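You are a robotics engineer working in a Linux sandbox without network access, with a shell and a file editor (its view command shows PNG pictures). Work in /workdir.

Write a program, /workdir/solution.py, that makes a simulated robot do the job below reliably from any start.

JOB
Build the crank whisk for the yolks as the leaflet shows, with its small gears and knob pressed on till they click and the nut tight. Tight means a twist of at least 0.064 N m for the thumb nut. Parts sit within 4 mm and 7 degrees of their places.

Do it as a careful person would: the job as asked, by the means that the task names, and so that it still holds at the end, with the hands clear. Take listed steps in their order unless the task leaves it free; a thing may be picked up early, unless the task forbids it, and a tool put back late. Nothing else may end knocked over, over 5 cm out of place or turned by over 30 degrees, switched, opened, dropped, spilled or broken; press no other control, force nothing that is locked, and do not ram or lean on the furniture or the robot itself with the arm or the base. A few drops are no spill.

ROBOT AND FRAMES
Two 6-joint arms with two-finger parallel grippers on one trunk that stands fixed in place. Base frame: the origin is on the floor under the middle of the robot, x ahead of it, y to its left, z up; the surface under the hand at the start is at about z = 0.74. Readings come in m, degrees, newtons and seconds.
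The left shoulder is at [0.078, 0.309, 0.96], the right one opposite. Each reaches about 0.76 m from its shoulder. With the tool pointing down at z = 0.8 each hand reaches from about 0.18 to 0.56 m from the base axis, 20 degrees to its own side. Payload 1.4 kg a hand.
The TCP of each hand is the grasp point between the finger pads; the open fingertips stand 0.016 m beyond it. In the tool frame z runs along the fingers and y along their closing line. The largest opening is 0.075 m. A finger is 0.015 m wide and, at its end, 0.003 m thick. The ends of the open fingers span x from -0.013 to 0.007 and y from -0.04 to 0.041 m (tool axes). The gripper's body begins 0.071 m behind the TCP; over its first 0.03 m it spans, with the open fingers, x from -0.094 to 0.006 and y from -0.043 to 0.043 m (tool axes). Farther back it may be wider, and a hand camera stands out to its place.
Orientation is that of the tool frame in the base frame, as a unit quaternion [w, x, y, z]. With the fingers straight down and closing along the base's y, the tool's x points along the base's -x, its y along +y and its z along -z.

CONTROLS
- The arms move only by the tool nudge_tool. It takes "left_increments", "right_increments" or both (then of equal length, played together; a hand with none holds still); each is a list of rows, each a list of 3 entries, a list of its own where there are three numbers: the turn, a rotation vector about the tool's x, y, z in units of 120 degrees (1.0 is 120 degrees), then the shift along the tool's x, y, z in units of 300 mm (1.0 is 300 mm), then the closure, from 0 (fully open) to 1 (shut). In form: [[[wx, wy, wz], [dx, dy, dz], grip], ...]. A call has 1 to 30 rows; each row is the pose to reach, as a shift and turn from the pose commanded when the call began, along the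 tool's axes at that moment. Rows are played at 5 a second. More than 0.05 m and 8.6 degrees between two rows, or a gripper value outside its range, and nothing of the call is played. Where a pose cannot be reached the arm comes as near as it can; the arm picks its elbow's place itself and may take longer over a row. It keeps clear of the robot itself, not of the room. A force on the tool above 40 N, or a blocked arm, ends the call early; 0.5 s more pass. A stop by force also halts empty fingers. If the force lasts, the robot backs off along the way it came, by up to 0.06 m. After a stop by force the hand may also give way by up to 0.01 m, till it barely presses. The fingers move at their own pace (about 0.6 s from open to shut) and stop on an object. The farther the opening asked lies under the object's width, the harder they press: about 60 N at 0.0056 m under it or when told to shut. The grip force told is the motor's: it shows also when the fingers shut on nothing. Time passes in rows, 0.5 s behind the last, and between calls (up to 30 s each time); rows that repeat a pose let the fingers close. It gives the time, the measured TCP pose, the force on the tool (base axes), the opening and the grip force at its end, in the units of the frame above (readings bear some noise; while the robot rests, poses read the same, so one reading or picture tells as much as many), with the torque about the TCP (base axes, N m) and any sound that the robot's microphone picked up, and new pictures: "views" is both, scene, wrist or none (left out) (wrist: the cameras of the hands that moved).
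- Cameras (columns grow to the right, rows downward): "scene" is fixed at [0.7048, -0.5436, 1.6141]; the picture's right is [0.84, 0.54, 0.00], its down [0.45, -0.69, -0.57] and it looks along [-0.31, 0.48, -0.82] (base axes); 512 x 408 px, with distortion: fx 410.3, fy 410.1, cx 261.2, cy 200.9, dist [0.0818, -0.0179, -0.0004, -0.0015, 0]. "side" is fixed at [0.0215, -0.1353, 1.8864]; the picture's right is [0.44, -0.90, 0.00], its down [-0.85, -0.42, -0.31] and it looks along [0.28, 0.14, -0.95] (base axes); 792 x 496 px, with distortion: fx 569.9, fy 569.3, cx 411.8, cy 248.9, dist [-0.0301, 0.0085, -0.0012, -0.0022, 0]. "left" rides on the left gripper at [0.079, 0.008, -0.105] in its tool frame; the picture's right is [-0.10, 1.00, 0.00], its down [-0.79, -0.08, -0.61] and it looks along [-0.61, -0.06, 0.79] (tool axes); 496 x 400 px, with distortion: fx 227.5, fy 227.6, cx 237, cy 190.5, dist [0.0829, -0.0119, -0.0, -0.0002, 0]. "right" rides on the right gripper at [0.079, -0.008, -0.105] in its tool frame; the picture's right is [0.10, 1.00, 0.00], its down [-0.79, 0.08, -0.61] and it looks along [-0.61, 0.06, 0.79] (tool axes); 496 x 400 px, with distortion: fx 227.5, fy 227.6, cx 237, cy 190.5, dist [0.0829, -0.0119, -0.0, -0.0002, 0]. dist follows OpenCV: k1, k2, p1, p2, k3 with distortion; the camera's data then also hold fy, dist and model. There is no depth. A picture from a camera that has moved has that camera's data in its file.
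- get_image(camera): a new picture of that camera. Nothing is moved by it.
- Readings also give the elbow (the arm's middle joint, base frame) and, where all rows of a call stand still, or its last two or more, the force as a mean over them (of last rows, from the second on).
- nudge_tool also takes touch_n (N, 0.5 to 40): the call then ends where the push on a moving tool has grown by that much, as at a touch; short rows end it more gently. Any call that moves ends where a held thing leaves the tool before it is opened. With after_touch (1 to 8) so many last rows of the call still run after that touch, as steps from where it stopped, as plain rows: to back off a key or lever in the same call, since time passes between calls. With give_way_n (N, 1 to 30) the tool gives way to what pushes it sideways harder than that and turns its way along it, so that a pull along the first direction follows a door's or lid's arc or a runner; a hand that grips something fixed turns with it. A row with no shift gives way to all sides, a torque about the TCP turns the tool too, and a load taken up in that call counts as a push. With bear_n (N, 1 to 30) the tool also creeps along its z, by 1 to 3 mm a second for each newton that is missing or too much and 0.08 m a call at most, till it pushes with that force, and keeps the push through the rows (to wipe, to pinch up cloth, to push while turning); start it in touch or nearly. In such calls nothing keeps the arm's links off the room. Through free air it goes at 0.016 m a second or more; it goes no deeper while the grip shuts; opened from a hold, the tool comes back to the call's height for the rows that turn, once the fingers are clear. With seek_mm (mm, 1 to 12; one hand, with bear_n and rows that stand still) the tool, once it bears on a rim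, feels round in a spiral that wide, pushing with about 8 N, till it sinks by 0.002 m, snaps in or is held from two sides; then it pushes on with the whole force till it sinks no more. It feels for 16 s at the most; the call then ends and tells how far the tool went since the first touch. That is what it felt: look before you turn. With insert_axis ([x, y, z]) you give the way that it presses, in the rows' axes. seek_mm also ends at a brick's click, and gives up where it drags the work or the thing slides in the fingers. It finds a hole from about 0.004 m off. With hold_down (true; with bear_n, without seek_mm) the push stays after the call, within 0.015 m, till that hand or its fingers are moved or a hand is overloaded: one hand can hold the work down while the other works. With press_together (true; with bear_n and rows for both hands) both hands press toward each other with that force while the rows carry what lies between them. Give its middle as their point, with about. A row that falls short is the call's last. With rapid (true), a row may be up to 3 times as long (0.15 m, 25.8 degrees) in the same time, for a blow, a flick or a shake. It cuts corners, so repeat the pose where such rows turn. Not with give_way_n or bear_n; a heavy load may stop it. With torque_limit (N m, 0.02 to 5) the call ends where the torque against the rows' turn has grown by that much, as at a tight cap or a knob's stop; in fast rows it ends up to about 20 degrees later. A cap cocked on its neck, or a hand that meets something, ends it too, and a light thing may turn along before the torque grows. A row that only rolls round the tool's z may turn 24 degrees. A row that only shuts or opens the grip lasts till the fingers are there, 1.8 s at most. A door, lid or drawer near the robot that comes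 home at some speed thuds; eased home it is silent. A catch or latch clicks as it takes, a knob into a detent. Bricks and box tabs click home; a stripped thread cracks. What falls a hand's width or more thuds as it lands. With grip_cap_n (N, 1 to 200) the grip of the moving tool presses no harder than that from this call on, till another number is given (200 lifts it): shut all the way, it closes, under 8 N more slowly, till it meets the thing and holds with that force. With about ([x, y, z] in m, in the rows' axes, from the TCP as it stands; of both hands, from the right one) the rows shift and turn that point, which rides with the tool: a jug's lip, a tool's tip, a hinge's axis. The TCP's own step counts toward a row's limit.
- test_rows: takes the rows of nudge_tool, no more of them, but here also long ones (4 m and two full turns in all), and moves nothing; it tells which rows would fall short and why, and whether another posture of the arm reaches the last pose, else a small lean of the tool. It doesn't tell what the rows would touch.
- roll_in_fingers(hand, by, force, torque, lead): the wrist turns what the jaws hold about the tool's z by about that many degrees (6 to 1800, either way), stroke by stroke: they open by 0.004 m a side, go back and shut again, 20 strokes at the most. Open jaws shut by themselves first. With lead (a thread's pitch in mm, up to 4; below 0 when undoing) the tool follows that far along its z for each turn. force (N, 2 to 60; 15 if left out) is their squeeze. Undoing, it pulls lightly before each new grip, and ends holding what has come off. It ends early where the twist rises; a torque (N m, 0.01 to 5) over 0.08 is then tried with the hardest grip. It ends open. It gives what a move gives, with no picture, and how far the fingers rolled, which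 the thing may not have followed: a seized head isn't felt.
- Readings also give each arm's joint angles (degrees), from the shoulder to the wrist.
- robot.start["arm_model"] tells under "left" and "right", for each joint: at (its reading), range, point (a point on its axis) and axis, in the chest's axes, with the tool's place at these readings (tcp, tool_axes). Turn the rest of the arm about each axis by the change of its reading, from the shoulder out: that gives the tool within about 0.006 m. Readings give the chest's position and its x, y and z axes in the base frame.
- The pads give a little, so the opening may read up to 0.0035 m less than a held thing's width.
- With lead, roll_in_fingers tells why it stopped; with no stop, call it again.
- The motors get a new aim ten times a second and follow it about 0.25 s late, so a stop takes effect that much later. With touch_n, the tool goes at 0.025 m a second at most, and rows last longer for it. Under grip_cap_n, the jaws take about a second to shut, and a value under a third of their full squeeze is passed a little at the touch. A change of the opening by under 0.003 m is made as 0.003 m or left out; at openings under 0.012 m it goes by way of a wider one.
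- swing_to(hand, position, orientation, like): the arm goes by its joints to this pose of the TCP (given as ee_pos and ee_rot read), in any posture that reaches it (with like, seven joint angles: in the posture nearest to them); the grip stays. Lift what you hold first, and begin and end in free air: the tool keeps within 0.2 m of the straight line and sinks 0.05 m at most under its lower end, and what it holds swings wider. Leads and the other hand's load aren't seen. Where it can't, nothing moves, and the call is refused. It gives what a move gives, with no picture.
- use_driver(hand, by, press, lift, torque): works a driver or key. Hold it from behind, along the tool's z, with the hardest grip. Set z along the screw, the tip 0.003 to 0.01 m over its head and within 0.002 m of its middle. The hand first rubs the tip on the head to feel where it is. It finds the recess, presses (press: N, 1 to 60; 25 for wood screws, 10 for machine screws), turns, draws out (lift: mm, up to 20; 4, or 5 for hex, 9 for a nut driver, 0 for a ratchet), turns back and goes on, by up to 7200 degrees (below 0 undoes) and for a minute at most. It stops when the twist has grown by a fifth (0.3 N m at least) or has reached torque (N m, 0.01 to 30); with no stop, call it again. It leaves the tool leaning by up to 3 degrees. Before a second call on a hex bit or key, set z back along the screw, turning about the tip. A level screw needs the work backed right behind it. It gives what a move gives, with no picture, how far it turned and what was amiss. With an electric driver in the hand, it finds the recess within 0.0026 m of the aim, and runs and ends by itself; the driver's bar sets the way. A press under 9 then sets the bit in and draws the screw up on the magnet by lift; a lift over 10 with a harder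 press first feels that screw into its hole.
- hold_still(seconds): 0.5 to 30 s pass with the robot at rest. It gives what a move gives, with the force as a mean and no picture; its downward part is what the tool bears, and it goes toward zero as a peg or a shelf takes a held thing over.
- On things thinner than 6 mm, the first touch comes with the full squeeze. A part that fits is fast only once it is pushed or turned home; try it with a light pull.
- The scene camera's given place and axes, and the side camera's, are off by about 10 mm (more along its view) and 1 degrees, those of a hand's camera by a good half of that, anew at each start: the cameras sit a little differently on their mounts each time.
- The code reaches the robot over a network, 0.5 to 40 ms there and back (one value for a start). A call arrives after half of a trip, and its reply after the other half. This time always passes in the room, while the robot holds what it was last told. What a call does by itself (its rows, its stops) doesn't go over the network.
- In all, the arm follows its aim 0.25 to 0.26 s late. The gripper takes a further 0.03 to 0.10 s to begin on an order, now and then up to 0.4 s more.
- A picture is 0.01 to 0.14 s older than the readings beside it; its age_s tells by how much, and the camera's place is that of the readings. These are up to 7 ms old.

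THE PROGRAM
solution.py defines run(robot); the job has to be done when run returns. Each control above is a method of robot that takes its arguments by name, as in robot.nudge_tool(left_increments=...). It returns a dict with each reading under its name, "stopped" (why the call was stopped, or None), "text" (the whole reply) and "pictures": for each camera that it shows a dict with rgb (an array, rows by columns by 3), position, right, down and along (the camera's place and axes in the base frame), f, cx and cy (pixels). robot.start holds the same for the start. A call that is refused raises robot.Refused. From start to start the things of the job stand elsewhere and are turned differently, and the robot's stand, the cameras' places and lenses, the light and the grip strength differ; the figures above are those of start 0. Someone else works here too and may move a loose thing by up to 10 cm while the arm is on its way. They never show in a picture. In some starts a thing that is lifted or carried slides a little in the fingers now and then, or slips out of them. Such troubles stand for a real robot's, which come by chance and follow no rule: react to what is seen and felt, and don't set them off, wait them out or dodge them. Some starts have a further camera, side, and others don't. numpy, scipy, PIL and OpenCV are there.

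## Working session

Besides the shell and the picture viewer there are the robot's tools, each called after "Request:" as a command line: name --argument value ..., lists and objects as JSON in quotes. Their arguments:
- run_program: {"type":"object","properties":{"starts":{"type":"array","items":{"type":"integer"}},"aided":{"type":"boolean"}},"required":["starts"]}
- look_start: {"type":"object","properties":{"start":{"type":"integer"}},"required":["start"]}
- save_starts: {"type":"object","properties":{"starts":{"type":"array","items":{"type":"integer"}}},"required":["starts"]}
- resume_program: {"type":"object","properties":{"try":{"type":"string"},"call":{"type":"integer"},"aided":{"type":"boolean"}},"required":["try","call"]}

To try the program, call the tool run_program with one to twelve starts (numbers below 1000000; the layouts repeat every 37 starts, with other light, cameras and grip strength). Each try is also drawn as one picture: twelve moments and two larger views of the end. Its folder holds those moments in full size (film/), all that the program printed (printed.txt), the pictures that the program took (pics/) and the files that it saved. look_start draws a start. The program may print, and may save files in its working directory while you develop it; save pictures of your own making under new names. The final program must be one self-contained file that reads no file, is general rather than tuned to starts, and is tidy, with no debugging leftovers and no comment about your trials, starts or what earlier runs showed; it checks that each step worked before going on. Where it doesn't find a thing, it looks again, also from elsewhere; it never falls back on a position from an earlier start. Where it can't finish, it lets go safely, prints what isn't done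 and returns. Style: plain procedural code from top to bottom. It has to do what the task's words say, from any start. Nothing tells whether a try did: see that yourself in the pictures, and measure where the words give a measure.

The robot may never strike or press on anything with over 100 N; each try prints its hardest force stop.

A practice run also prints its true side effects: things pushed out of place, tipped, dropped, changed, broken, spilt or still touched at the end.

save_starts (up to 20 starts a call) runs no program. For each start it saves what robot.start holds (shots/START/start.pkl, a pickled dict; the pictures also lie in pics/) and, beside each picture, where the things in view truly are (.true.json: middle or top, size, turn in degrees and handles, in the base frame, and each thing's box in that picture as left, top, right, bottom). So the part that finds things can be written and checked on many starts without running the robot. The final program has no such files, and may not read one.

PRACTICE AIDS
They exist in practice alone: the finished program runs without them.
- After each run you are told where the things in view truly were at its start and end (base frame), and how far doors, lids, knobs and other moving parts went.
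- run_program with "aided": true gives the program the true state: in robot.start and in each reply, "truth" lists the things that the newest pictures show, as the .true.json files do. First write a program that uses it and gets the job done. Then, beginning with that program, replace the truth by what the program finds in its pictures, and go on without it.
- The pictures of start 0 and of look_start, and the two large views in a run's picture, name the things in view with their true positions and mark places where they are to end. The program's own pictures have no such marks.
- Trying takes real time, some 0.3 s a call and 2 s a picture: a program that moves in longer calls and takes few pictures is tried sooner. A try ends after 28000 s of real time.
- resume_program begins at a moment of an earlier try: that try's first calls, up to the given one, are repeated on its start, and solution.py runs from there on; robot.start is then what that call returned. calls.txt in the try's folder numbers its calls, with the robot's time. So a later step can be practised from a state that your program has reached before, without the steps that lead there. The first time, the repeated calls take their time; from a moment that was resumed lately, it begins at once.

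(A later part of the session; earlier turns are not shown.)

```bash
cd /workdir && cat src/a_arm.py
```

```text
import numpy as np
import cv2
from scipy.ndimage import gaussian_filter1d
from scipy.sparse import csr_matrix
from scipy.sparse.csgraph import dijkstra
from scipy.spatial import cKDTree
from scipy.spatial.transform import Rotation

TABLE = 0.74
SIDE = {"left": 1.0, "right": -1.0}
OTHER = {"left": "right", "right": "left"}
UP = np.array([0.0, 0.0, 1.0])
DOWN = np.diag([-1.0, 1.0, -1.0])

# The arm with its upper arm upright and the tool pointing down.
JOINT_AXES = np.array([[0, 0, 1], [0, 1, 0], [0, 1, 0], [0, 1, 0], [1, 0, 0], [0, 0, 1]], float)
JOINT_POINTS = np.array([[0.06, 0, 0.96], [0.08, 0, 0.96], [0.08, 0, 1.224],
                         [0.325, 0, 1.284], [0.325, 0, 1.21], [0.325, 0, 1.21]])
TCP_HOME = np.array([0.281, 0, 1.0437])
JOINT_LOW = np.radians([-140, -80, -68, -172, -80, -114])
JOINT_HIGH = np.radians([140, 110, 78, -10, 80, 114])
LINK_MASSES = np.array([0, 1.5, 1.0, 0.45, 0.4, 0.7])
LINK_CENTRES = np.array([[0.06, 0, 0.94], [0.08, 0, 1.09], [0.2, 0, 1.27],
                         [0.36, 0, 1.25], [0.325, 0, 1.2], [0.325, 0, 1.12]])
FRICTION = np.radians([0.07, 0.35, 0.12, 0.13, 0.13, 0.13])
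STIFFNESS = np.array([80, 80, 80, 10, 10, 10])
PLAY = np.radians([0.115, 0, 0, 0, 0, 0.035])
WRIST_PLAY = np.radians([0, 0, 0, 0.125, 0.1, 0])

# What separates the true arm from its readings: base shift and turn, joint offsets,
# camera shift and turn, sag per newton metre of joints 2 to 5, and a factor on the play.
ERROR_MEAN = np.r_[0, 0, 0, np.radians([0, -1, 0]), np.radians([0, 0.3, 0.3, 0, 0, 0]), np.zeros(6),
                   np.radians([0.037, 0.03, 0.33, 0.35]), 1.0]
ERROR_SPREAD = np.r_[0.012, 0.012, 0.003, np.radians([0.5, 0.5, 0.5]), np.radians([0.5, 0.5, 0.5, 3, 2, 1.5]),
                     0.006, 0.006, 0.006, np.radians([0.8, 0.8, 0.8]),
                     np.radians([0.008, 0.02, 0.08, 0.1]), 0.15]

WORLD = {}
ARMS = {}


class Trouble(Exception):
    """A step did not go as planned."""


class Lost(Trouble):
    """The whisk does not show in its place."""


def unit(v):
    return np.asarray(v, float) / np.linalg.norm(v, axis=-1, keepdims=True)


def turn(v):
    """Rotation matrices of rotation vectors."""
    return Rotation.from_rotvec(v).as_matrix()


def turn_vector(R):
    return Rotation.from_matrix(R).as_rotvec()


def frame(R=np.eye(3), p=(0, 0, 0)):
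    R = np.asarray(R)
    M = np.zeros(R.shape[:-2] + (4, 4))
    M[..., :3, :3], M[..., :3, 3], M[..., 3, 3] = R, p, 1
    return M


def inverse(M):
    R = np.swapaxes(M[..., :3, :3], -1, -2)
    return frame(R, -(R @ M[..., :3, 3:])[..., 0])


def place(M, points):
    return np.asarray(points) @ M[:3, :3].T + M[:3, 3]


def shifted(M, d):
    return frame(M[..., :3, :3], M[..., :3, 3] + d)


def yaw_turn(degrees):
    return turn(UP * np.radians(degrees))


def heading(v):
    return np.degrees(np.arctan2(v[1], v[0]))


def wrap(degrees):
    return (degrees + 180) % 360 - 180


def angle_between(a, b):
    return np.degrees(np.arccos(np.clip(unit(a) @ unit(b), -1, 1)))


def tool_turn(yaw, pitch=0.0, roll=0.0):
    """Tool pointing down, leaning by pitch toward the heading yaw, with its camera behind it."""
    return Rotation.from_euler("ZYX", [yaw, -pitch, roll], degrees=True).as_matrix() @ DOWN


def between(A, B, share):
    w = turn_vector(A[:3, :3].T @ B[:3, :3])
    return frame(A[:3, :3] @ turn(w * share), A[:3, 3] + (B[:3, 3] - A[:3, 3]) * share)


def nudged(M, twist):
    """Poses shifted by the first half of a twist and turned in place by its second half."""
    return frame(turn(twist[..., 3:]) @ M[..., :3, :3], M[..., :3, 3] + twist[..., :3])


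def twist_between(A, B):
    return np.concatenate([B[..., :3, 3] - A[..., :3, 3],
                           turn_vector(B[..., :3, :3] @ np.swapaxes(A[..., :3, :3], -1, -2))], -1)


def shoulder(hand):
    return np.array([0.06, 0.3 * SIDE[hand], 0.96])


def link_frames(hand, q):
    q = np.asarray(q)
    M, links = frame(p=(0, 0.3 * SIDE[hand], 0)), []
    for j in range(6):
        R = turn(q[..., j, None] * JOINT_AXES[j])
        M = M @ frame(R, JOINT_POINTS[j] - R @ JOINT_POINTS[j])
        links.append(M)
    return links


def forward(hand, q):
    return link_frames(hand, q)[-1] @ frame(DOWN, TCP_HOME)


def backward(hand, M):
    """Joint angles for a read pose; beyond reach, the elbow's angle runs past its limit."""
    R = M[..., :3, :3]
    W = M[..., :3, 3] - 0.1663 * R[..., 2] - 0.044 * R[..., 0] - shoulder(hand)
    q1 = np.arctan2(W[..., 1], W[..., 0])
    Q = turn(-q1[..., None] * UP) @ R @ DOWN
    lean = np.arctan2(Q[..., 0, 2], Q[..., 2, 2])
    q5 = -np.arcsin(np.clip(Q[..., 1, 2], -1, 1))
    q6 = np.arctan2(Q[..., 1, 0], Q[..., 1, 1])
    r = np.hypot(W[..., 0], W[..., 1]) - 0.02 + 0.074 * np.sin(lean)
    z = W[..., 2] + 0.074 * np.cos(lean)
    a, b, d = 0.264, np.hypot(0.245, 0.06), np.hypot(r, z)
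    q2 = np.arctan2(r, z) - np.arccos(np.clip((a * a + d * d - b * b) / (2 * a * d), -1, 1))
    q3 = np.pi / 2 + np.arctan2(0.06, 0.245) - np.arccos(np.clip((a * a + b * b - d * d) / (2 * a * b), -1, 1))
    return np.stack([q1, q2, q3, lean - q2 - q3, q5, q6], -1)


def gravity_torques(hand, q):
    links = link_frames(hand, q)
    moment, mass, torques = 0.0, 0.0, []
    for j in range(5, -1, -1):
        R, p = links[j][..., :3, :3], links[j][..., :3, 3]
        moment = moment + LINK_MASSES[j] * (R @ LINK_CENTRES[j] + p)
        mass += LINK_MASSES[j]
        lever = moment - mass * (R @ JOINT_POINTS[j] + p)
        torques.append((np.cross(lever, -9.81 * UP) * (R @ JOINT_AXES[j])).sum(-1))
    return np.stack(torques[::-1], -1)


def true_tool(hand, q, play=0.0, errors=None):
    """Where the tool truly is when the motors read q."""
    e = ARMS[hand]["errors"] if errors is None else errors
    torques = gravity_torques(hand, q)
    q = q + e[6:12] + np.r_[0, e[18:22], 0] * torques + WRIST_PLAY * np.tanh(torques / 0.05) + e[22] * play
    R = turn(e[3:6])
    return frame(R, shoulder(hand) - R @ shoulder(hand) + e[:3]) @ forward(hand, q)


def camera_mount(hand, errors=None):
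    e = np.zeros(23) if errors is None else errors
    R = Rotation.from_euler("ZYZ", [-174.4 * SIDE[hand], 37.727, -90.035], degrees=True).as_matrix()
    return frame(R, (0.0792, 0.0077 * SIDE[hand], -0.10477)) @ frame(turn(e[15:18]), e[12:15])


def joints_for(hand, M, play=0.0):
    """The motor angles that truly bring the tool to M (one pose or a stack of them)."""
    aim = M
    for _ in range(3):
        q = backward(hand, aim)
        aim = forward(hand, q) @ inverse(true_tool(hand, q, play)) @ M
    return backward(hand, aim)


def tool(hand):
    arm = ARMS[hand]
    return true_tool(hand, arm["q"], arm["play"])


def camera_frame(picture):
    u, _, v = np.linalg.svd(np.array([picture["right"], picture["down"], picture["along"]]).T)
    return frame(u @ v, picture["position"])


def read_joints(hand, reply):
    picture = reply["pictures"].get(hand)
    if picture is not None:
        return backward(hand, camera_frame(picture) @ inverse(camera_mount(hand)))
    w, x, y, z = reply[hand + "_ee_rot"]
    return backward(hand, frame(Rotation.from_quat([x, y, z, w]).as_matrix(), reply[hand + "_ee_pos"]))


def listen(reply):
    if "snap" in reply["text"] or "click" in reply["text"]:
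        WORLD["clicked"] = True


def take_readings(reply, hand, via=()):
    """Note a reply for the hand that moved; via are the joint angles that it passed."""
    arm = ARMS[hand]
    q = read_joints(hand, reply)
    way = [arm["q"]] + [v + (q - via[-1]) for v in via[:-1]] + [q]
    for a, b in zip(way, way[1:]):
        arm["play"] = np.clip(arm["play"] - (b - a), -PLAY, PLAY)
    arm.update(q=q, gap=reply[hand + "_finger_gap"], squeeze=reply[hand + "_finger_force"],
               twist=reply[hand + "_wrist_torque"][2])
    WORLD["reply"] = reply
    listen(reply)


def begin(robot):
    WORLD.update(robot=robot, reply=robot.start, things=[], doubted=[], undone=[], floor=TABLE, table=(0.3, -0.35, 0.55),
                 random=np.random.default_rng(0))
    for hand in SIDE:
        q = read_joints(hand, robot.start)
        ARMS[hand] = dict(q=q, aim=q.copy(), play=np.zeros(6), sag=np.zeros(6), errors=ERROR_MEAN.copy(),
                          grip=0.0, held=None)
        take_readings(robot.start, hand)


def grip_for(gap):
    return float(np.clip(1 - gap / 0.075, 0, 1))


def play_rows(hand, aims, grips, **options):
    """Send motor aims as the rows of one call."""
    arm = ARMS[hand]
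    steps = inverse(forward(hand, arm["aim"])) @ forward(hand, np.array(aims))
    rows = [[(np.degrees(turn_vector(D[:3, :3])) / 120).tolist(), (D[:3, 3] / 0.3).tolist(), float(g)]
            for D, g in zip(steps, grips)]
    reply = WORLD["robot"].nudge_tool(**{hand + "_increments": rows}, **options)
    take_readings(reply, hand, [] if reply["stopped"] else list(aims))
    arm["aim"], arm["grip"] = np.array(aims[-1]), float(grips[-1])
    if reply["stopped"] or "out of reach" in reply["text"]:
        arm["aim"] = arm["q"].copy()
    if "out of reach" in reply["text"]: note("REACH", hand, np.degrees(arm["q"]).round(), body_room(hand, arm["q"]), arms_apart(hand, arm["q"]), np.degrees(aims[-1]).round())  #dev
    return reply


def jacobian(hand, q, point):
    """How each joint shifts a point of the tool and turns the tool, as columns."""
    links = link_frames(hand, q)
    axes = np.array([M[:3, :3] @ axis for M, axis in zip(links, JOINT_AXES)])
    pivots = np.array([place(M, p) for M, p in zip(links, JOINT_POINTS)])
    return np.c_[np.cross(axes, point - pivots), axes].T


def load_lead(hand, q):
    """How far the motors must aim beyond a posture to bear what the hand holds."""
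    arm = ARMS[hand]
    if arm["held"] is None:
        return np.zeros(6)
    kind = arm["held"]["kind"]
    middle = spot_of(kind, forward(hand, q) @ arm["hold"])
    return 9.81 * HANDLING[kind]["mass"] * jacobian(hand, q, middle)[2] / STIFFNESS


def row_count(hand, a, b, speed):
    """Rows needed between two postures at a speed in metres per row."""
    poses = forward(hand, np.linspace(a, b, 21))
    steps = twist_between(poses[:-1], poses[1:])
    shift, angle = np.linalg.norm(steps[:, :3], axis=1).max(), np.degrees(np.linalg.norm(steps[:, 3:], axis=1).max())
    return int(np.ceil(max(1, 20 * shift / speed, 20 * angle / min(7.0, 400 * speed))))


def drive(hand, way, extra=0.0, free=True, grip=None, rest=1, **options):
    """Pass joint angles row by row, leading each joint by its friction, its play and its sag.

    extra is added to the aims, to push. After a move in free air the sag is reckoned anew.
    """
    arm = ARMS[hand]
    play, last, aims = arm["play"], arm["q"], []
    lead = np.clip(arm["aim"] - arm["q"] - arm["sag"] - load_lead(hand, last), -FRICTION, FRICTION)
    for row in way:
        change = row - play - last
        moving = np.abs(change) > np.radians(0.02)
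        play = np.where(moving, -PLAY * np.sign(change), play)
        lead = np.where(moving, FRICTION * np.sign(change), lead)
        last = np.where(moving, row - play, last)
        aims.append(last + lead + arm["sag"] + load_lead(hand, last))
    aims = list(np.array(aims) + extra)
    aims += [aims[-1]] * rest
    for part in np.array_split(aims, (len(aims) + 23) // 24):
        reply = play_rows(hand, part, [arm["grip"] if grip is None else grip] * len(part), **options)
        if reply["stopped"] or "out of reach" in reply["text"]:
            return reply
    if free and arm["held"] is not None: weigh(hand, last)  #dev
    if free and np.linalg.norm((forward(hand, last) - forward(hand, arm["q"]))[:3, 3]) < 0.008:
        arm["sag"] = arm["sag"] + 0.5 * (last - arm["q"])
    return reply


def swing(hand, postures, speed=0.035, **options):
    """Go by the joints through postures, easing into the last one."""
    way = [ARMS[hand]["q"]]
    for q in np.reshape(postures, (-1, 6)):
        way += list(np.linspace(way[-1], q, row_count(hand, way[-1], q, speed) + 1)[1:])
    ease = [way[-1] + (way[-2] - way[-1]) * share for share in (0.4, 0.1, 0)]
    return drive(hand, way[1:-1] + ease, **options)


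def move(hand, goal, speed=0.012, **options):
    """Go in a straight line to a true tool pose, easing in."""
    here = tool(hand)
    count = row_count(hand, ARMS[hand]["q"], joints_for(hand, goal), speed)
    shares = np.r_[1:count, count - 0.4, count - 0.1, count] / count
    return drive(hand, joints_for(hand, np.array([between(here, goal, s) for s in shares])), **options)


def set_grip(hand, grip, cap=None, **options):
    if cap is not None:
        options["grip_cap_n"] = cap
    return play_rows(hand, [ARMS[hand]["aim"]] * 3, [grip] * 3, **options)
```

```bash
cd /workdir && cat src/h_grip.py src/i_carry.py
```

```text
# How each part is gripped and fitted, in kg, mm and degrees. width: between the pads; stretches: heights where the
# pads may touch; lean: how far the fingers may point off its axis; round: whether its turn is of no matter;
# tip: how far it may lean when let go and still come to rest as meant; rise: from how high over its seat it is
# lowered; entry: the height where it begins to fit closely; rest: the height where it stays till pressed or turned.
HANDLING = {
    "bowl": dict(mass=0.44, width=5.5, stretches=[(72, 89)], lean=36, round=False, tip=0, rise=40, entry=0, rest=0),
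    "beater": dict(mass=0.02, width=5.3, stretches=[(72, 97), (2, 18)], lean=126, round=True, tip=0, rise=92, entry=19, rest=0),
    "lid": dict(mass=0.16, width=9.6, stretches=[(30, 68)], lean=72, round=False, tip=0, rise=45, entry=25, rest=0),
    "small gear": dict(mass=0.005, width=23, stretches=[(0.5, 10)], lean=114, round=True, tip=40, rise=30, entry=10, rest=0.5),
    "drive gear": dict(mass=0.04, width=20.5, stretches=[(11, 36)], lean=96, round=True, tip=36, rise=80, entry=64, rest=0),
    "cover": dict(mass=0.06, width=34, stretches=[(22, 35)], lean=72, round=False, tip=0, rise=76, entry=18, rest=0),
    "crank": dict(mass=0.03, width=30, stretches=[(0.5, 15.5)], lean=72, round=False, tip=0, rise=42, entry=16, rest=0),
    "nut": dict(mass=0.01, width=24.6, stretches=[(3, 14.9)], lean=102, round=True, tip=40, rise=30, entry=12, rest=5.5),
    "knob": dict(mass=0.01, width=24.6, stretches=[(21, 33)], lean=114, round=True, tip=0, rise=36, entry=17, rest=1),
}
HOVER = 0.045
TIP = np.array([0.0005, 0, 0.016])
NUT_PUSH = 8.0
NUT_TWIST = 0.14
THREAD, PITCH = 2160, 0.001


def opening(kind):
    """How wide the fingers open to take a part or to let it go."""
    return {"bowl": 0.03, "beater": 0.02}.get(kind, HANDLING[kind]["width"] / 1000 + 0.012)


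def grasp_table(kind):
    """Tool poses in a part's frame, by way of holding and by turn round the part, with their costs."""
    spec = HANDLING[kind]
    if "grasps" in spec:
        return spec["grasps"]
    poses, costs = [], []
    for low, high in spec["stretches"]:
        line = np.arange(low, high, 0.5)[:, None] * UP / 1000
        for lean in range(-spec["lean"], spec["lean"] + 1, 6):
            R = tool_turn(0, lean)
            for station in np.linspace(low + 1, high - 1, 4):
                for depth in (3, 6, 10):
                    M = frame(R, (station * UP - R @ (-depth / 6, 0, 15.3 - depth)) / 1000)
                    x, _, z = 1000 * place(inverse(M), line).T
                    contact = 0.5 * ((z < 14.5) & (z > -10) & (x < 5.3) & (x > np.maximum(0.94 * z - 17.8, -12))).sum()
                    if contact >= 4:
                        poses.append(M)
                        costs.append(8 / min(contact, 14) + (lean / 60) ** 2 + 3 / depth * abs(R[0, 2]))
    if kind == "bowl":
        poses = frame(turn([-0.142, 0, 0]), (0, 0.0558, 0)) @ poses
    axis = np.r_[POST if kind in ("lid", "cover") else (0, 0), 0] / 1000
    poses = frame(turn(np.radians(np.arange(0, 360, 10))[:, None] * UP), axis) @ np.array(poses)[:, None]
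    tried, rooms = poses[:, :1] if spec["round"] or kind == "bowl" else poses, []
    for balls in (hand_balls(opening(kind)), hand_balls(spec["width"] / 1000 + 0.005)):
        centres = balls[:, :3] @ np.swapaxes(tried[..., :3, :3], -1, -2) + tried[..., None, :3, 3]
        rooms.append(1000 * (cKDTree(SKINS[kind]).query(centres, distance_upper_bound=0.04)[0] - balls[:, 3]).min(-1))
    costs = np.array(costs)[:, None] + np.where(np.min(rooms, 0) > 1, 1.5 / np.clip(rooms[0], 1, 5), np.inf) + np.zeros(36)
    usable = np.isfinite(costs).any(1)
    spec["grasps"] = poses[usable], costs[usable]
    return spec["grasps"]


def levelled(kind, pose):
    """A round part's pose, spun about its axis so that its y lies level."""
    if not HANDLING[kind]["round"] or abs(pose[2, 2]) > 0.999:
        return pose
    return pose @ frame(yaw_turn(heading(pose[2, :2])))


def pose_costs(hand, poses, gap, rise, tree):
    """What it costs to lower the tool by rise into each of some poses: the less room and reach to spare, the more."""
    costs = np.full(len(poses), np.inf)
    low, high = rough_joints(hand, poses), rough_joints(hand, shifted(poses, UP * rise))
    margin = np.minimum(joint_margin(low), joint_margin(high) + 1)
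    good = np.flatnonzero(margin > 2.5)
    good = good[np.minimum(body_room(hand, low[good]), body_room(hand, high[good])) > 0]
    good = good[ball_room(*arm_balls(hand, low[good]), tree, 0.01) > 0.005]
    room, balls = np.full(len(poses), 0.008), hand_balls(gap)
    for height in (0, 0.008, 0.02, 0.04):
        room[good] = np.minimum(room[good], hand_room(shifted(poses[good], UP * height), balls, tree, 0.008))
        good = good[room[good] > 0.0004]
    costs[good] = 6 / (margin[good] - 1.5) + 2.5 / (1000 * room[good] + 0.6)
    return costs


def grasp_costs(hand, thing, pose, rise, partner=None):
    """The cost of each grasp of a thing at some pose; partner's costs tell which ways of holding are of use."""
    kind = thing["kind"]
    grasps, own = grasp_table(kind)
    poses, costs = levelled(kind, pose) @ grasps, np.full(own.shape, np.inf)
    wanted = np.isfinite(own) & (poses[..., 2, 2] < 0.05) & (np.abs(poses[..., 2, 1]) < 0.55)
    if partner is not None:
        wanted &= np.isfinite(partner.min(1, keepdims=True) if HANDLING[kind]["round"] else partner)
    if wanted.any():
        costs[wanted] = pose_costs(hand, poses[wanted], opening(kind), rise, obstacles(thing))
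        costs[wanted] += 4 * poses[wanted][:, 2, 1] ** 2
    return costs


def cheapest(kind, taking, leaving):
    """The cost and the index of the best grasp for taking a part at one place and leaving it at another."""
    total = grasp_table(kind)[1] + taking + (leaving.min(1, keepdims=True) if HANDLING[kind]["round"] else leaving)
    return total.min(), np.unravel_index(total.argmin(), total.shape)


def clutter(*but):
    """A search tree, in plan, of all that stands on the table and the boards."""
    points = obstacles(*but).data
    return cKDTree(points[points[:, 2] > level_at(points, -0.001) + 0.003, :2])


def reach_of(hand, points):
    return np.linalg.norm((points - shoulder(hand))[..., :2], axis=-1)


def even_cells(radius, step=0.015):
    """Places on the table or on a board with level ground all round them."""
    cells = table_cells(step)
    cells = cells[on_table(cells, radius + 0.025)]
    levels = level_at(cells[:, None] + shift_grid(radius, radius / 4))
    cells[:, 2] = levels[:, 0]
    return cells[np.ptp(levels, axis=1) == 0]


def resting_places(hand, then, thing):
    """A few free places for a thing, handy for one hand and then for the next: its pose at rest in each,
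    and the poses in which it may be let go there, with their extra costs."""
    kind, spec, random = thing["kind"], HANDLING[thing["kind"]], WORLD["random"]
    radius = 0.068 if kind in ("lid", "cover") else 0.055 if kind in ("beater", "crank", "drive gear") else 0.035
    cells, tree = even_cells(radius), clutter(thing)
    room = tree.query(cells[:, :2])[0] - radius
    cost = (np.maximum(reach_of(hand, cells) - 0.45, 0) + 1.3 * np.maximum(reach_of(then, cells) - 0.42, 0)
            + 2 * np.maximum(0.32 - cells[:, 0], 0) + 2 * np.maximum(0.07 - room, 0) + 0.02 * random.random(len(cells)))
    cost[room < 0.005] = np.inf
    upright = KINDS[kind]["rests"][0] == 0
    toppled = upright and thing["pose"][2, 2] < 0.6
    for _ in range(3):
        if not np.isfinite(cost).any():
            return
        spot = cells[cost.argmin()]
        cost[np.linalg.norm(cells - spot, axis=1) < 0.07] = np.inf
        yaws = np.arange(0, 360, 72) + 72 * random.random()
        tilts = [t for t in KINDS[kind]["rests"] if 0 < t < 170 and (toppled or not upright)] + [0] * upright
        for tilt in tilts:
            for yaw in yaws[:1] if spec["round"] and not tilt else yaws:
                rest = set_down(kind, yaw_turn(yaw) @ turn([0, np.radians(tilt), 0]), spot)
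                releases = [(0, rest)]
                if toppled and not tilt:
                    releases += [(2 * share, set_down(kind, yaw_turn(y) @ turn([0, np.radians(share * spec["tip"]), 0]), spot))
                                 for y in yaws for share in (0.5, 1)]
                if tree.query(place(rest, SKINS[kind][::5])[:, :2])[0].min() > 0.012:
                    yield rest, releases


def plan_grasp(thing, seat):
    """Choose a hand and a grasp to bring a thing to its seat, or first to a handier place, which is then given too."""
    kind, random = thing["kind"], WORLD["random"]
    grasps, rise = grasp_table(kind)[0], HANDLING[kind]["rise"] / 1000
    takes = {hand: grasp_costs(hand, thing, thing["pose"], HOVER) for hand in SIDE}
    seats = {hand: grasp_costs(hand, thing, seat, rise) for hand in SIDE}
    failures = WORLD["failures"]
    for hand in SIDE:
        takes[hand] += 0.5 * min(failures, 4) * (random.random((len(grasps), 1)) + random.random(36))
        if kind == "nut":
            seats[hand][grasps[:, 0, 2, 2] > -0.999] = np.inf
    options = [cheapest(kind, takes[hand], seats[hand]) + (hand, None) for hand in SIDE]
    direct = min(option[0] for option in options)
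    hand, then = (min(SIDE, key=lambda h: (costs[h] + grasp_table(kind)[1]).min()) for costs in (takes, seats))
    for rest, releases in resting_places(hand, then, thing) if direct > 7 + failures else ():
        later = min(cheapest(kind, grasp_costs(h, thing, rest, HOVER, seats[h]), seats[h])[0] for h in SIDE)
        for extra, release in releases:
            cost, index = cheapest(kind, takes[hand], grasp_costs(hand, thing, release, HOVER, takes[hand]))
            options.append((0.4 * cost + extra + min(later, 25) + 1 + 2 * thing.get("shifts", 0), index, hand, release))
    cost, index, hand, release = min(options, key=lambda option: option[0])
    if np.isinf(cost):
        raise Trouble(f"no way to take the {kind}")
    grasp = inverse(thing["pose"]) @ levelled(kind, thing["pose"]) @ grasps[index]
    note("plan", kind, hand, "direct", direct, "cost", cost, "lean", round(np.degrees(np.arctan2(grasps[index[0], 0, 0, 2], -grasps[index[0], 0, 2, 2]))), "take", takes[hand][index], "own", grasp_table(kind)[1][index], "stage" if release is not None else "")  #dev
    return hand, grasp, release


def whisk_places(bowl):
    """Places for the bowl in which both hands can work on it freely, the best first, and no two much alike."""
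    cells, tree = even_cells(0.064), clutter(bowl)
    cells = cells[tree.query(cells[:, :2])[0] > 0.082]
    poses = np.array([bowl["pose"]] + [frame(yaw_turn(yaw), cell) for cell in cells for yaw in range(0, 360, 30)])
    posts = (poses @ np.r_[np.array(POST) / 1000, 0, 1])[:, :3]
    handles = (poses @ (-0.115, 0, 0, 1))[:, :3]
    left, right = reach_of("left", posts), reach_of("right", posts)
    cost = (6 * np.maximum(np.minimum(left, right) - 0.41, 0) + 1.5 * np.maximum(right - 0.45, 0)
            + np.maximum(left - 0.47, 0) + 3 * np.maximum(0.33 - poses[:, 0, 3], 0)
            + 3 * np.maximum(0.12 - tree.query(poses[:, :2, 3])[0], 0) + np.maximum(0.1 - tree.query(handles[:, :2])[0], 0)
            + 0.15 * np.linalg.norm(poses[:, :3, 3] - bowl["pose"][:3, 3], axis=1) + 0.2 * (np.arange(len(poses)) > 0))
    for _ in range(min(25, len(poses))):
        best = cost.argmin()
        yield cost[best], poses[best]
        cost[(np.linalg.norm(handles - handles[best], axis=1) < 0.06) & (np.linalg.norm(posts - posts[best], axis=1) < 0.04)] += 0.1
        cost[best] = np.inf


def taking_cost(thing, others):
    """The cost of the best grasp of a loose part among some other things, 15 at the most."""
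    things, WORLD["things"] = WORLD["things"], others
    cost = min((grasp_costs(hand, thing, thing["pose"], HOVER) + grasp_table(thing["kind"])[1]).min() for hand in SIDE)
    WORLD["things"] = things
    return min(cost, 15)


def hindrance(bowl, pose):
    """How much harder the whisk, built in some pose, makes it to take the parts near it."""
    others, total = [thing for thing in WORLD["things"] if thing is not bowl], 0.0
    whisk = [dict(kind="bowl", pose=pose), dict(kind="lid", pose=shifted(pose, UP * 0.078))]
    for thing in others:
        if thing["kind"] in HANDLING and np.linalg.norm((thing["pose"] - pose)[:2, 3]) < 0.26:
            cost = taking_cost(thing, others + whisk[:1 if thing["kind"] in ("beater", "lid") else 2])
            if cost > 5:
                total += max(cost - max(taking_cost(thing, others), 5), 0)
    return total


def plan_bowl(bowl):
    """The hand, the grasp and the new pose for moving the bowl, or None if it may stay."""
    takes = {hand: grasp_costs(hand, bowl, bowl["pose"], HOVER) for hand in SIDE}
    best, plan = np.inf, None
    for cost, pose in whisk_places(bowl):
        if cost > best - 0.03:
            break
        option = None
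        if not np.array_equal(pose, bowl["pose"]):
            effort, index, hand = min(cheapest("bowl", takes[h], grasp_costs(h, bowl, pose, HOVER, takes[h])) + (h,) for h in SIDE)
            if effort > 6:
                continue
            option = hand, grasp_table("bowl")[0][index], pose
        base = cost  #dev
        cost += 0.05 * hindrance(bowl, pose)
        note("  place", base, cost, pose[:2, 3], heading(pose[:2, 0]))  #dev
        if cost < best:
            best, plan = cost, option
    return plan


def forget(thing):
    WORLD["things"][:] = [other for other in WORLD["things"] if other is not thing]


def seek(around=None):
    """Search for the missing parts: first near a place, if one is given, then all over the table."""
    for radius in ((0.17, 2, 2) if around is not None else (2, 2)):
        if not missing_kinds():
            return
        cells = table_cells(0.03)
        if radius < 1:
            cells = cells[np.linalg.norm((cells - around)[:, :2], axis=1) < radius]
        if len(cells):
            find_parts(sweep(cells), cells.min(0)[:2] - 0.03, cells.max(0)[:2] + 0.03)
        note("seek", radius, missing_kinds())  #dev


def inspect(thing):
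    """Fit a loose part anew in close pictures, and return these. If it is not there, it is sought instead."""
    kind, spot = thing["kind"], spot_of(thing["kind"], thing["pose"])
    views, covers = close_views(thing), covers_near(spot, thing)
    fits = [polish(kind, thing["pose"], views, covers)]
    if fits[0][0] < 1.3 or len(KINDS[kind]["rests"]) > 1:
        fits.append(locate(kind, views, spot, 0.03 if thing.get("unsettled") else 0.008, KINDS[kind]["rests"], covers))
    score, pose = max(fits, key=lambda fit: fit[0])
    thing.update(pose=pose, trust=score, unsettled=False)
    note("inspect", kind, [round(f[0], 2) for f in fits], "trust", thing["trust"], "moved", 1000 * (spot_of(kind, pose) - spot), "tilt", angle_between(pose[:3, 2], UP))  #dev
    snap("inspect " + kind, views, [(kind, pose)])  #dev
    if thing["trust"] < 0.75:
        WORLD["doubted"].append((kind, spot))
        forget(thing)
        seek(spot)
        return None
    return views


def go_to(hand, goal, **options):
    if not travel(hand, joints_for(hand, goal), **options):
        raise Trouble(f"the {hand} hand finds no way")


def settle(hand, goal, tolerance=0.0006, free=True):
    """Bring the tool exactly to a pose."""
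    for _ in range(4):
        if move(hand, goal, free=free)["stopped"]:
            raise Trouble(f"the {hand} hand was stopped: {WORLD['reply']['stopped']}")
        if np.linalg.norm((tool(hand) - goal)[:3, 3]) < tolerance:
            break


def lower(hand, goal, heights, speed=0.006):
    """Go down to a pose by way of some heights over it. False if something holds the tool up."""
    for height in heights:
        for extra in (0, 0.002, 0.005):
            if move(hand, shifted(goal, UP * (height - extra)), speed, free=height > 0.005 and not extra)["stopped"]:
                raise Trouble(f"the {hand} hand was stopped: {WORLD['reply']['stopped']}")
            over = tool(hand)[2, 3] - goal[2, 3] - height
            if not 0.0025 < over < 0.01:
                break
        if over > 0.0025:
            note("held up at", height, 1000 * (tool(hand) - goal)[:3, 3])  #dev
            return False
    return True


def lift(hand, height):
    """Go straight up as far as the arm allows, by height at the most."""
    poses = shifted(np.tile(tool(hand), (8, 1, 1)), np.arange(1, 9)[:, None] * UP * height / 8)
    count = np.cumprod(joint_margin(joints_for(hand, poses)) > 0.5).sum()
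    return move(hand, poses[max(count, 1) - 1], 0.01)


def let_go(hand):
    """Open the fingers a little and leave what they held where it is."""
    arm = ARMS[hand]
    thing = arm["held"]
    thing["pose"] = tool(hand) @ arm["hold"]
    unloaded = arm["aim"] - load_lead(hand, arm["q"])
    play_rows(hand, [unloaded] * 5, [arm["grip"]] * 2 + [grip_for(opening(thing["kind"]))] * 3)
    arm["held"] = None


def still_held(hand):
    arm = ARMS[hand]
    width = HANDLING[arm["held"]["kind"]]["width"] / 1000
    return min(0.4 * width - 0.0012, width - 0.006) < arm["gap"] < width + 0.005 and arm["gap"] >= width - 0.0048


def pick(hand, thing, grasp, views):
    """Take a thing with a grasp, after a last look from above it, and lift it."""
    arm, kind = ARMS[hand], thing["kind"]
    set_grip(hand, grip_for(opening(kind)))
    go_to(hand, shifted(thing["pose"] @ grasp, UP * HOVER), rest=2)
    last, covers = look_past(hand), covers_near(thing["pose"][:3, 3], thing)
    pose = fit_pose(SHAPES[kind], thing["pose"], [last] + views, [1, 1, 0.3, 1, 1, 1], covers, (3, 2, 1.5))
    pose = apparent_pose(SHAPES[kind], pose, last, 2.0, 0.3, covers)
    note("hover", kind, shown(kind, pose, [last], covers), 1000 * (pose - thing["pose"])[:3, 3])  #dev
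    snap("hover " + kind, [last], [(kind, pose)])  #dev
    if shown(kind, pose, [last], covers) < 0.55:
        raise Trouble(f"the {kind} is no longer where it was")
    thing["unsettled"], goal = True, pose @ grasp
    if not lower(hand, goal, (0.025, 0.008)):
        raise Trouble(f"something is in the way to the {kind}")
    settle(hand, shifted(goal, UP * 0.008), 0.001)
    if not lower(hand, goal, (0,), 0.004):
        raise Trouble(f"the fingers do not get round the {kind}")
    if np.linalg.norm((tool(hand) - goal)[:3, 3] + 0.0005 * UP) > 0.001:
        settle(hand, shifted(goal, -0.0005 * UP), 0.001, False)
    set_grip(hand, 1.0)
    hold = inverse(tool(hand)) @ pose
    centred = (inverse(grasp) - hold)[1, 3]
    arm.update(held=thing, hold=shifted(hold, (0, centred, 0)))
    note("gripped", kind, "gap", 1000 * arm["gap"], arm["squeeze"], "off", 1000 * (tool(hand) - goal)[:3, 3])  #dev
    if not still_held(hand) or lift(hand, HOVER)["stopped"] or not still_held(hand):
        raise Trouble(f"the {kind} is not in the fingers")


def carry_goal(hand, pose, rise):
    """The cost and the pose of the best way for the tool to lower what it holds into a pose."""
    arm = ARMS[hand]
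    kind, hold, spins = arm["held"]["kind"], arm["hold"], np.zeros(1)
    if HANDLING[kind]["round"]:
        hold, spins = hold @ frame(yaw_turn(heading(hold[1, :2]) - 90)), np.arange(0, 360, 10)
    goals = levelled(kind, pose) @ frame(turn(np.radians(spins)[:, None] * UP)) @ inverse(hold)
    costs = pose_costs(hand, goals, opening(kind), rise, obstacles()) + 4 * goals[:, 2, 1] ** 2
    costs = np.where(np.isfinite(costs), costs, 100 + goals[:, 2, 2] - np.minimum(joint_margin(rough_joints(hand, goals)), 10))
    return costs.min(), goals[costs.argmin()]


def put(hand, pose):
    """Set what a hand holds down in a pose."""
    thing, goal = ARMS[hand]["held"], carry_goal(hand, pose, HOVER)[1]
    go_to(hand, shifted(goal, UP * HOVER))
    if lower(hand, goal, (0.02, 0.006)):
        lower(hand, goal, (-0.001,), 0.003)
    note("put", thing["kind"], 1000 * (tool(hand) - goal)[:3, 3], "gap", 1000 * ARMS[hand]["gap"])  #dev
    let_go(hand)
    if 1 < angle_between(pose[:3, 2], UP) < 45:
        thing["pose"] = set_down(thing["kind"], np.eye(3), spot_of(thing["kind"], thing["pose"]))
    lift(hand, HOVER + 0.02)


def put_aside(hand):
    """Set what a hand holds down in any free place."""
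    thing, options = ARMS[hand]["held"], []
    thing["pose"] = tool(hand) @ ARMS[hand]["hold"]
    for rest, releases in resting_places(hand, hand, thing):
        as_held = set_down(thing["kind"], thing["pose"][:3, :3], spot_of(thing["kind"], rest))
        options += [(extra + carry_goal(hand, pose, HOVER)[0], pose) for extra, pose in releases + [(20, as_held)]]
    if not options:
        raise Trouble(f"there is no free place for the {thing['kind']}")
    put(hand, min(options, key=lambda option: option[0])[1])


def loose(kind):
    """The best known loose part of a kind; it is sought if there is none."""
    for _ in range(2):
        things = [thing for thing in WORLD["things"] if thing["kind"] == kind and "level" not in thing]
        if things:
            return max(things, key=lambda thing: thing["trust"] + thing.get("shifts", 0))
        seek()
    raise Trouble(f"no {kind} is to be seen")


def fetch(kind, seat):
    """Take a part so that it can be brought to its seat, by way of handier places if need be. Returns the hand."""
    for _ in range(6):
        thing = loose(kind)
        views = inspect(thing)
        if views:
            hand, grasp, release = plan_grasp(thing, seat)
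            pick(hand, thing, grasp, views)
            if release is None:
                return hand
            put(hand, release)
            thing["shifts"] = thing.get("shifts", 0) + 1
    raise Trouble(f"the {kind} cannot be taken the right way round")
```

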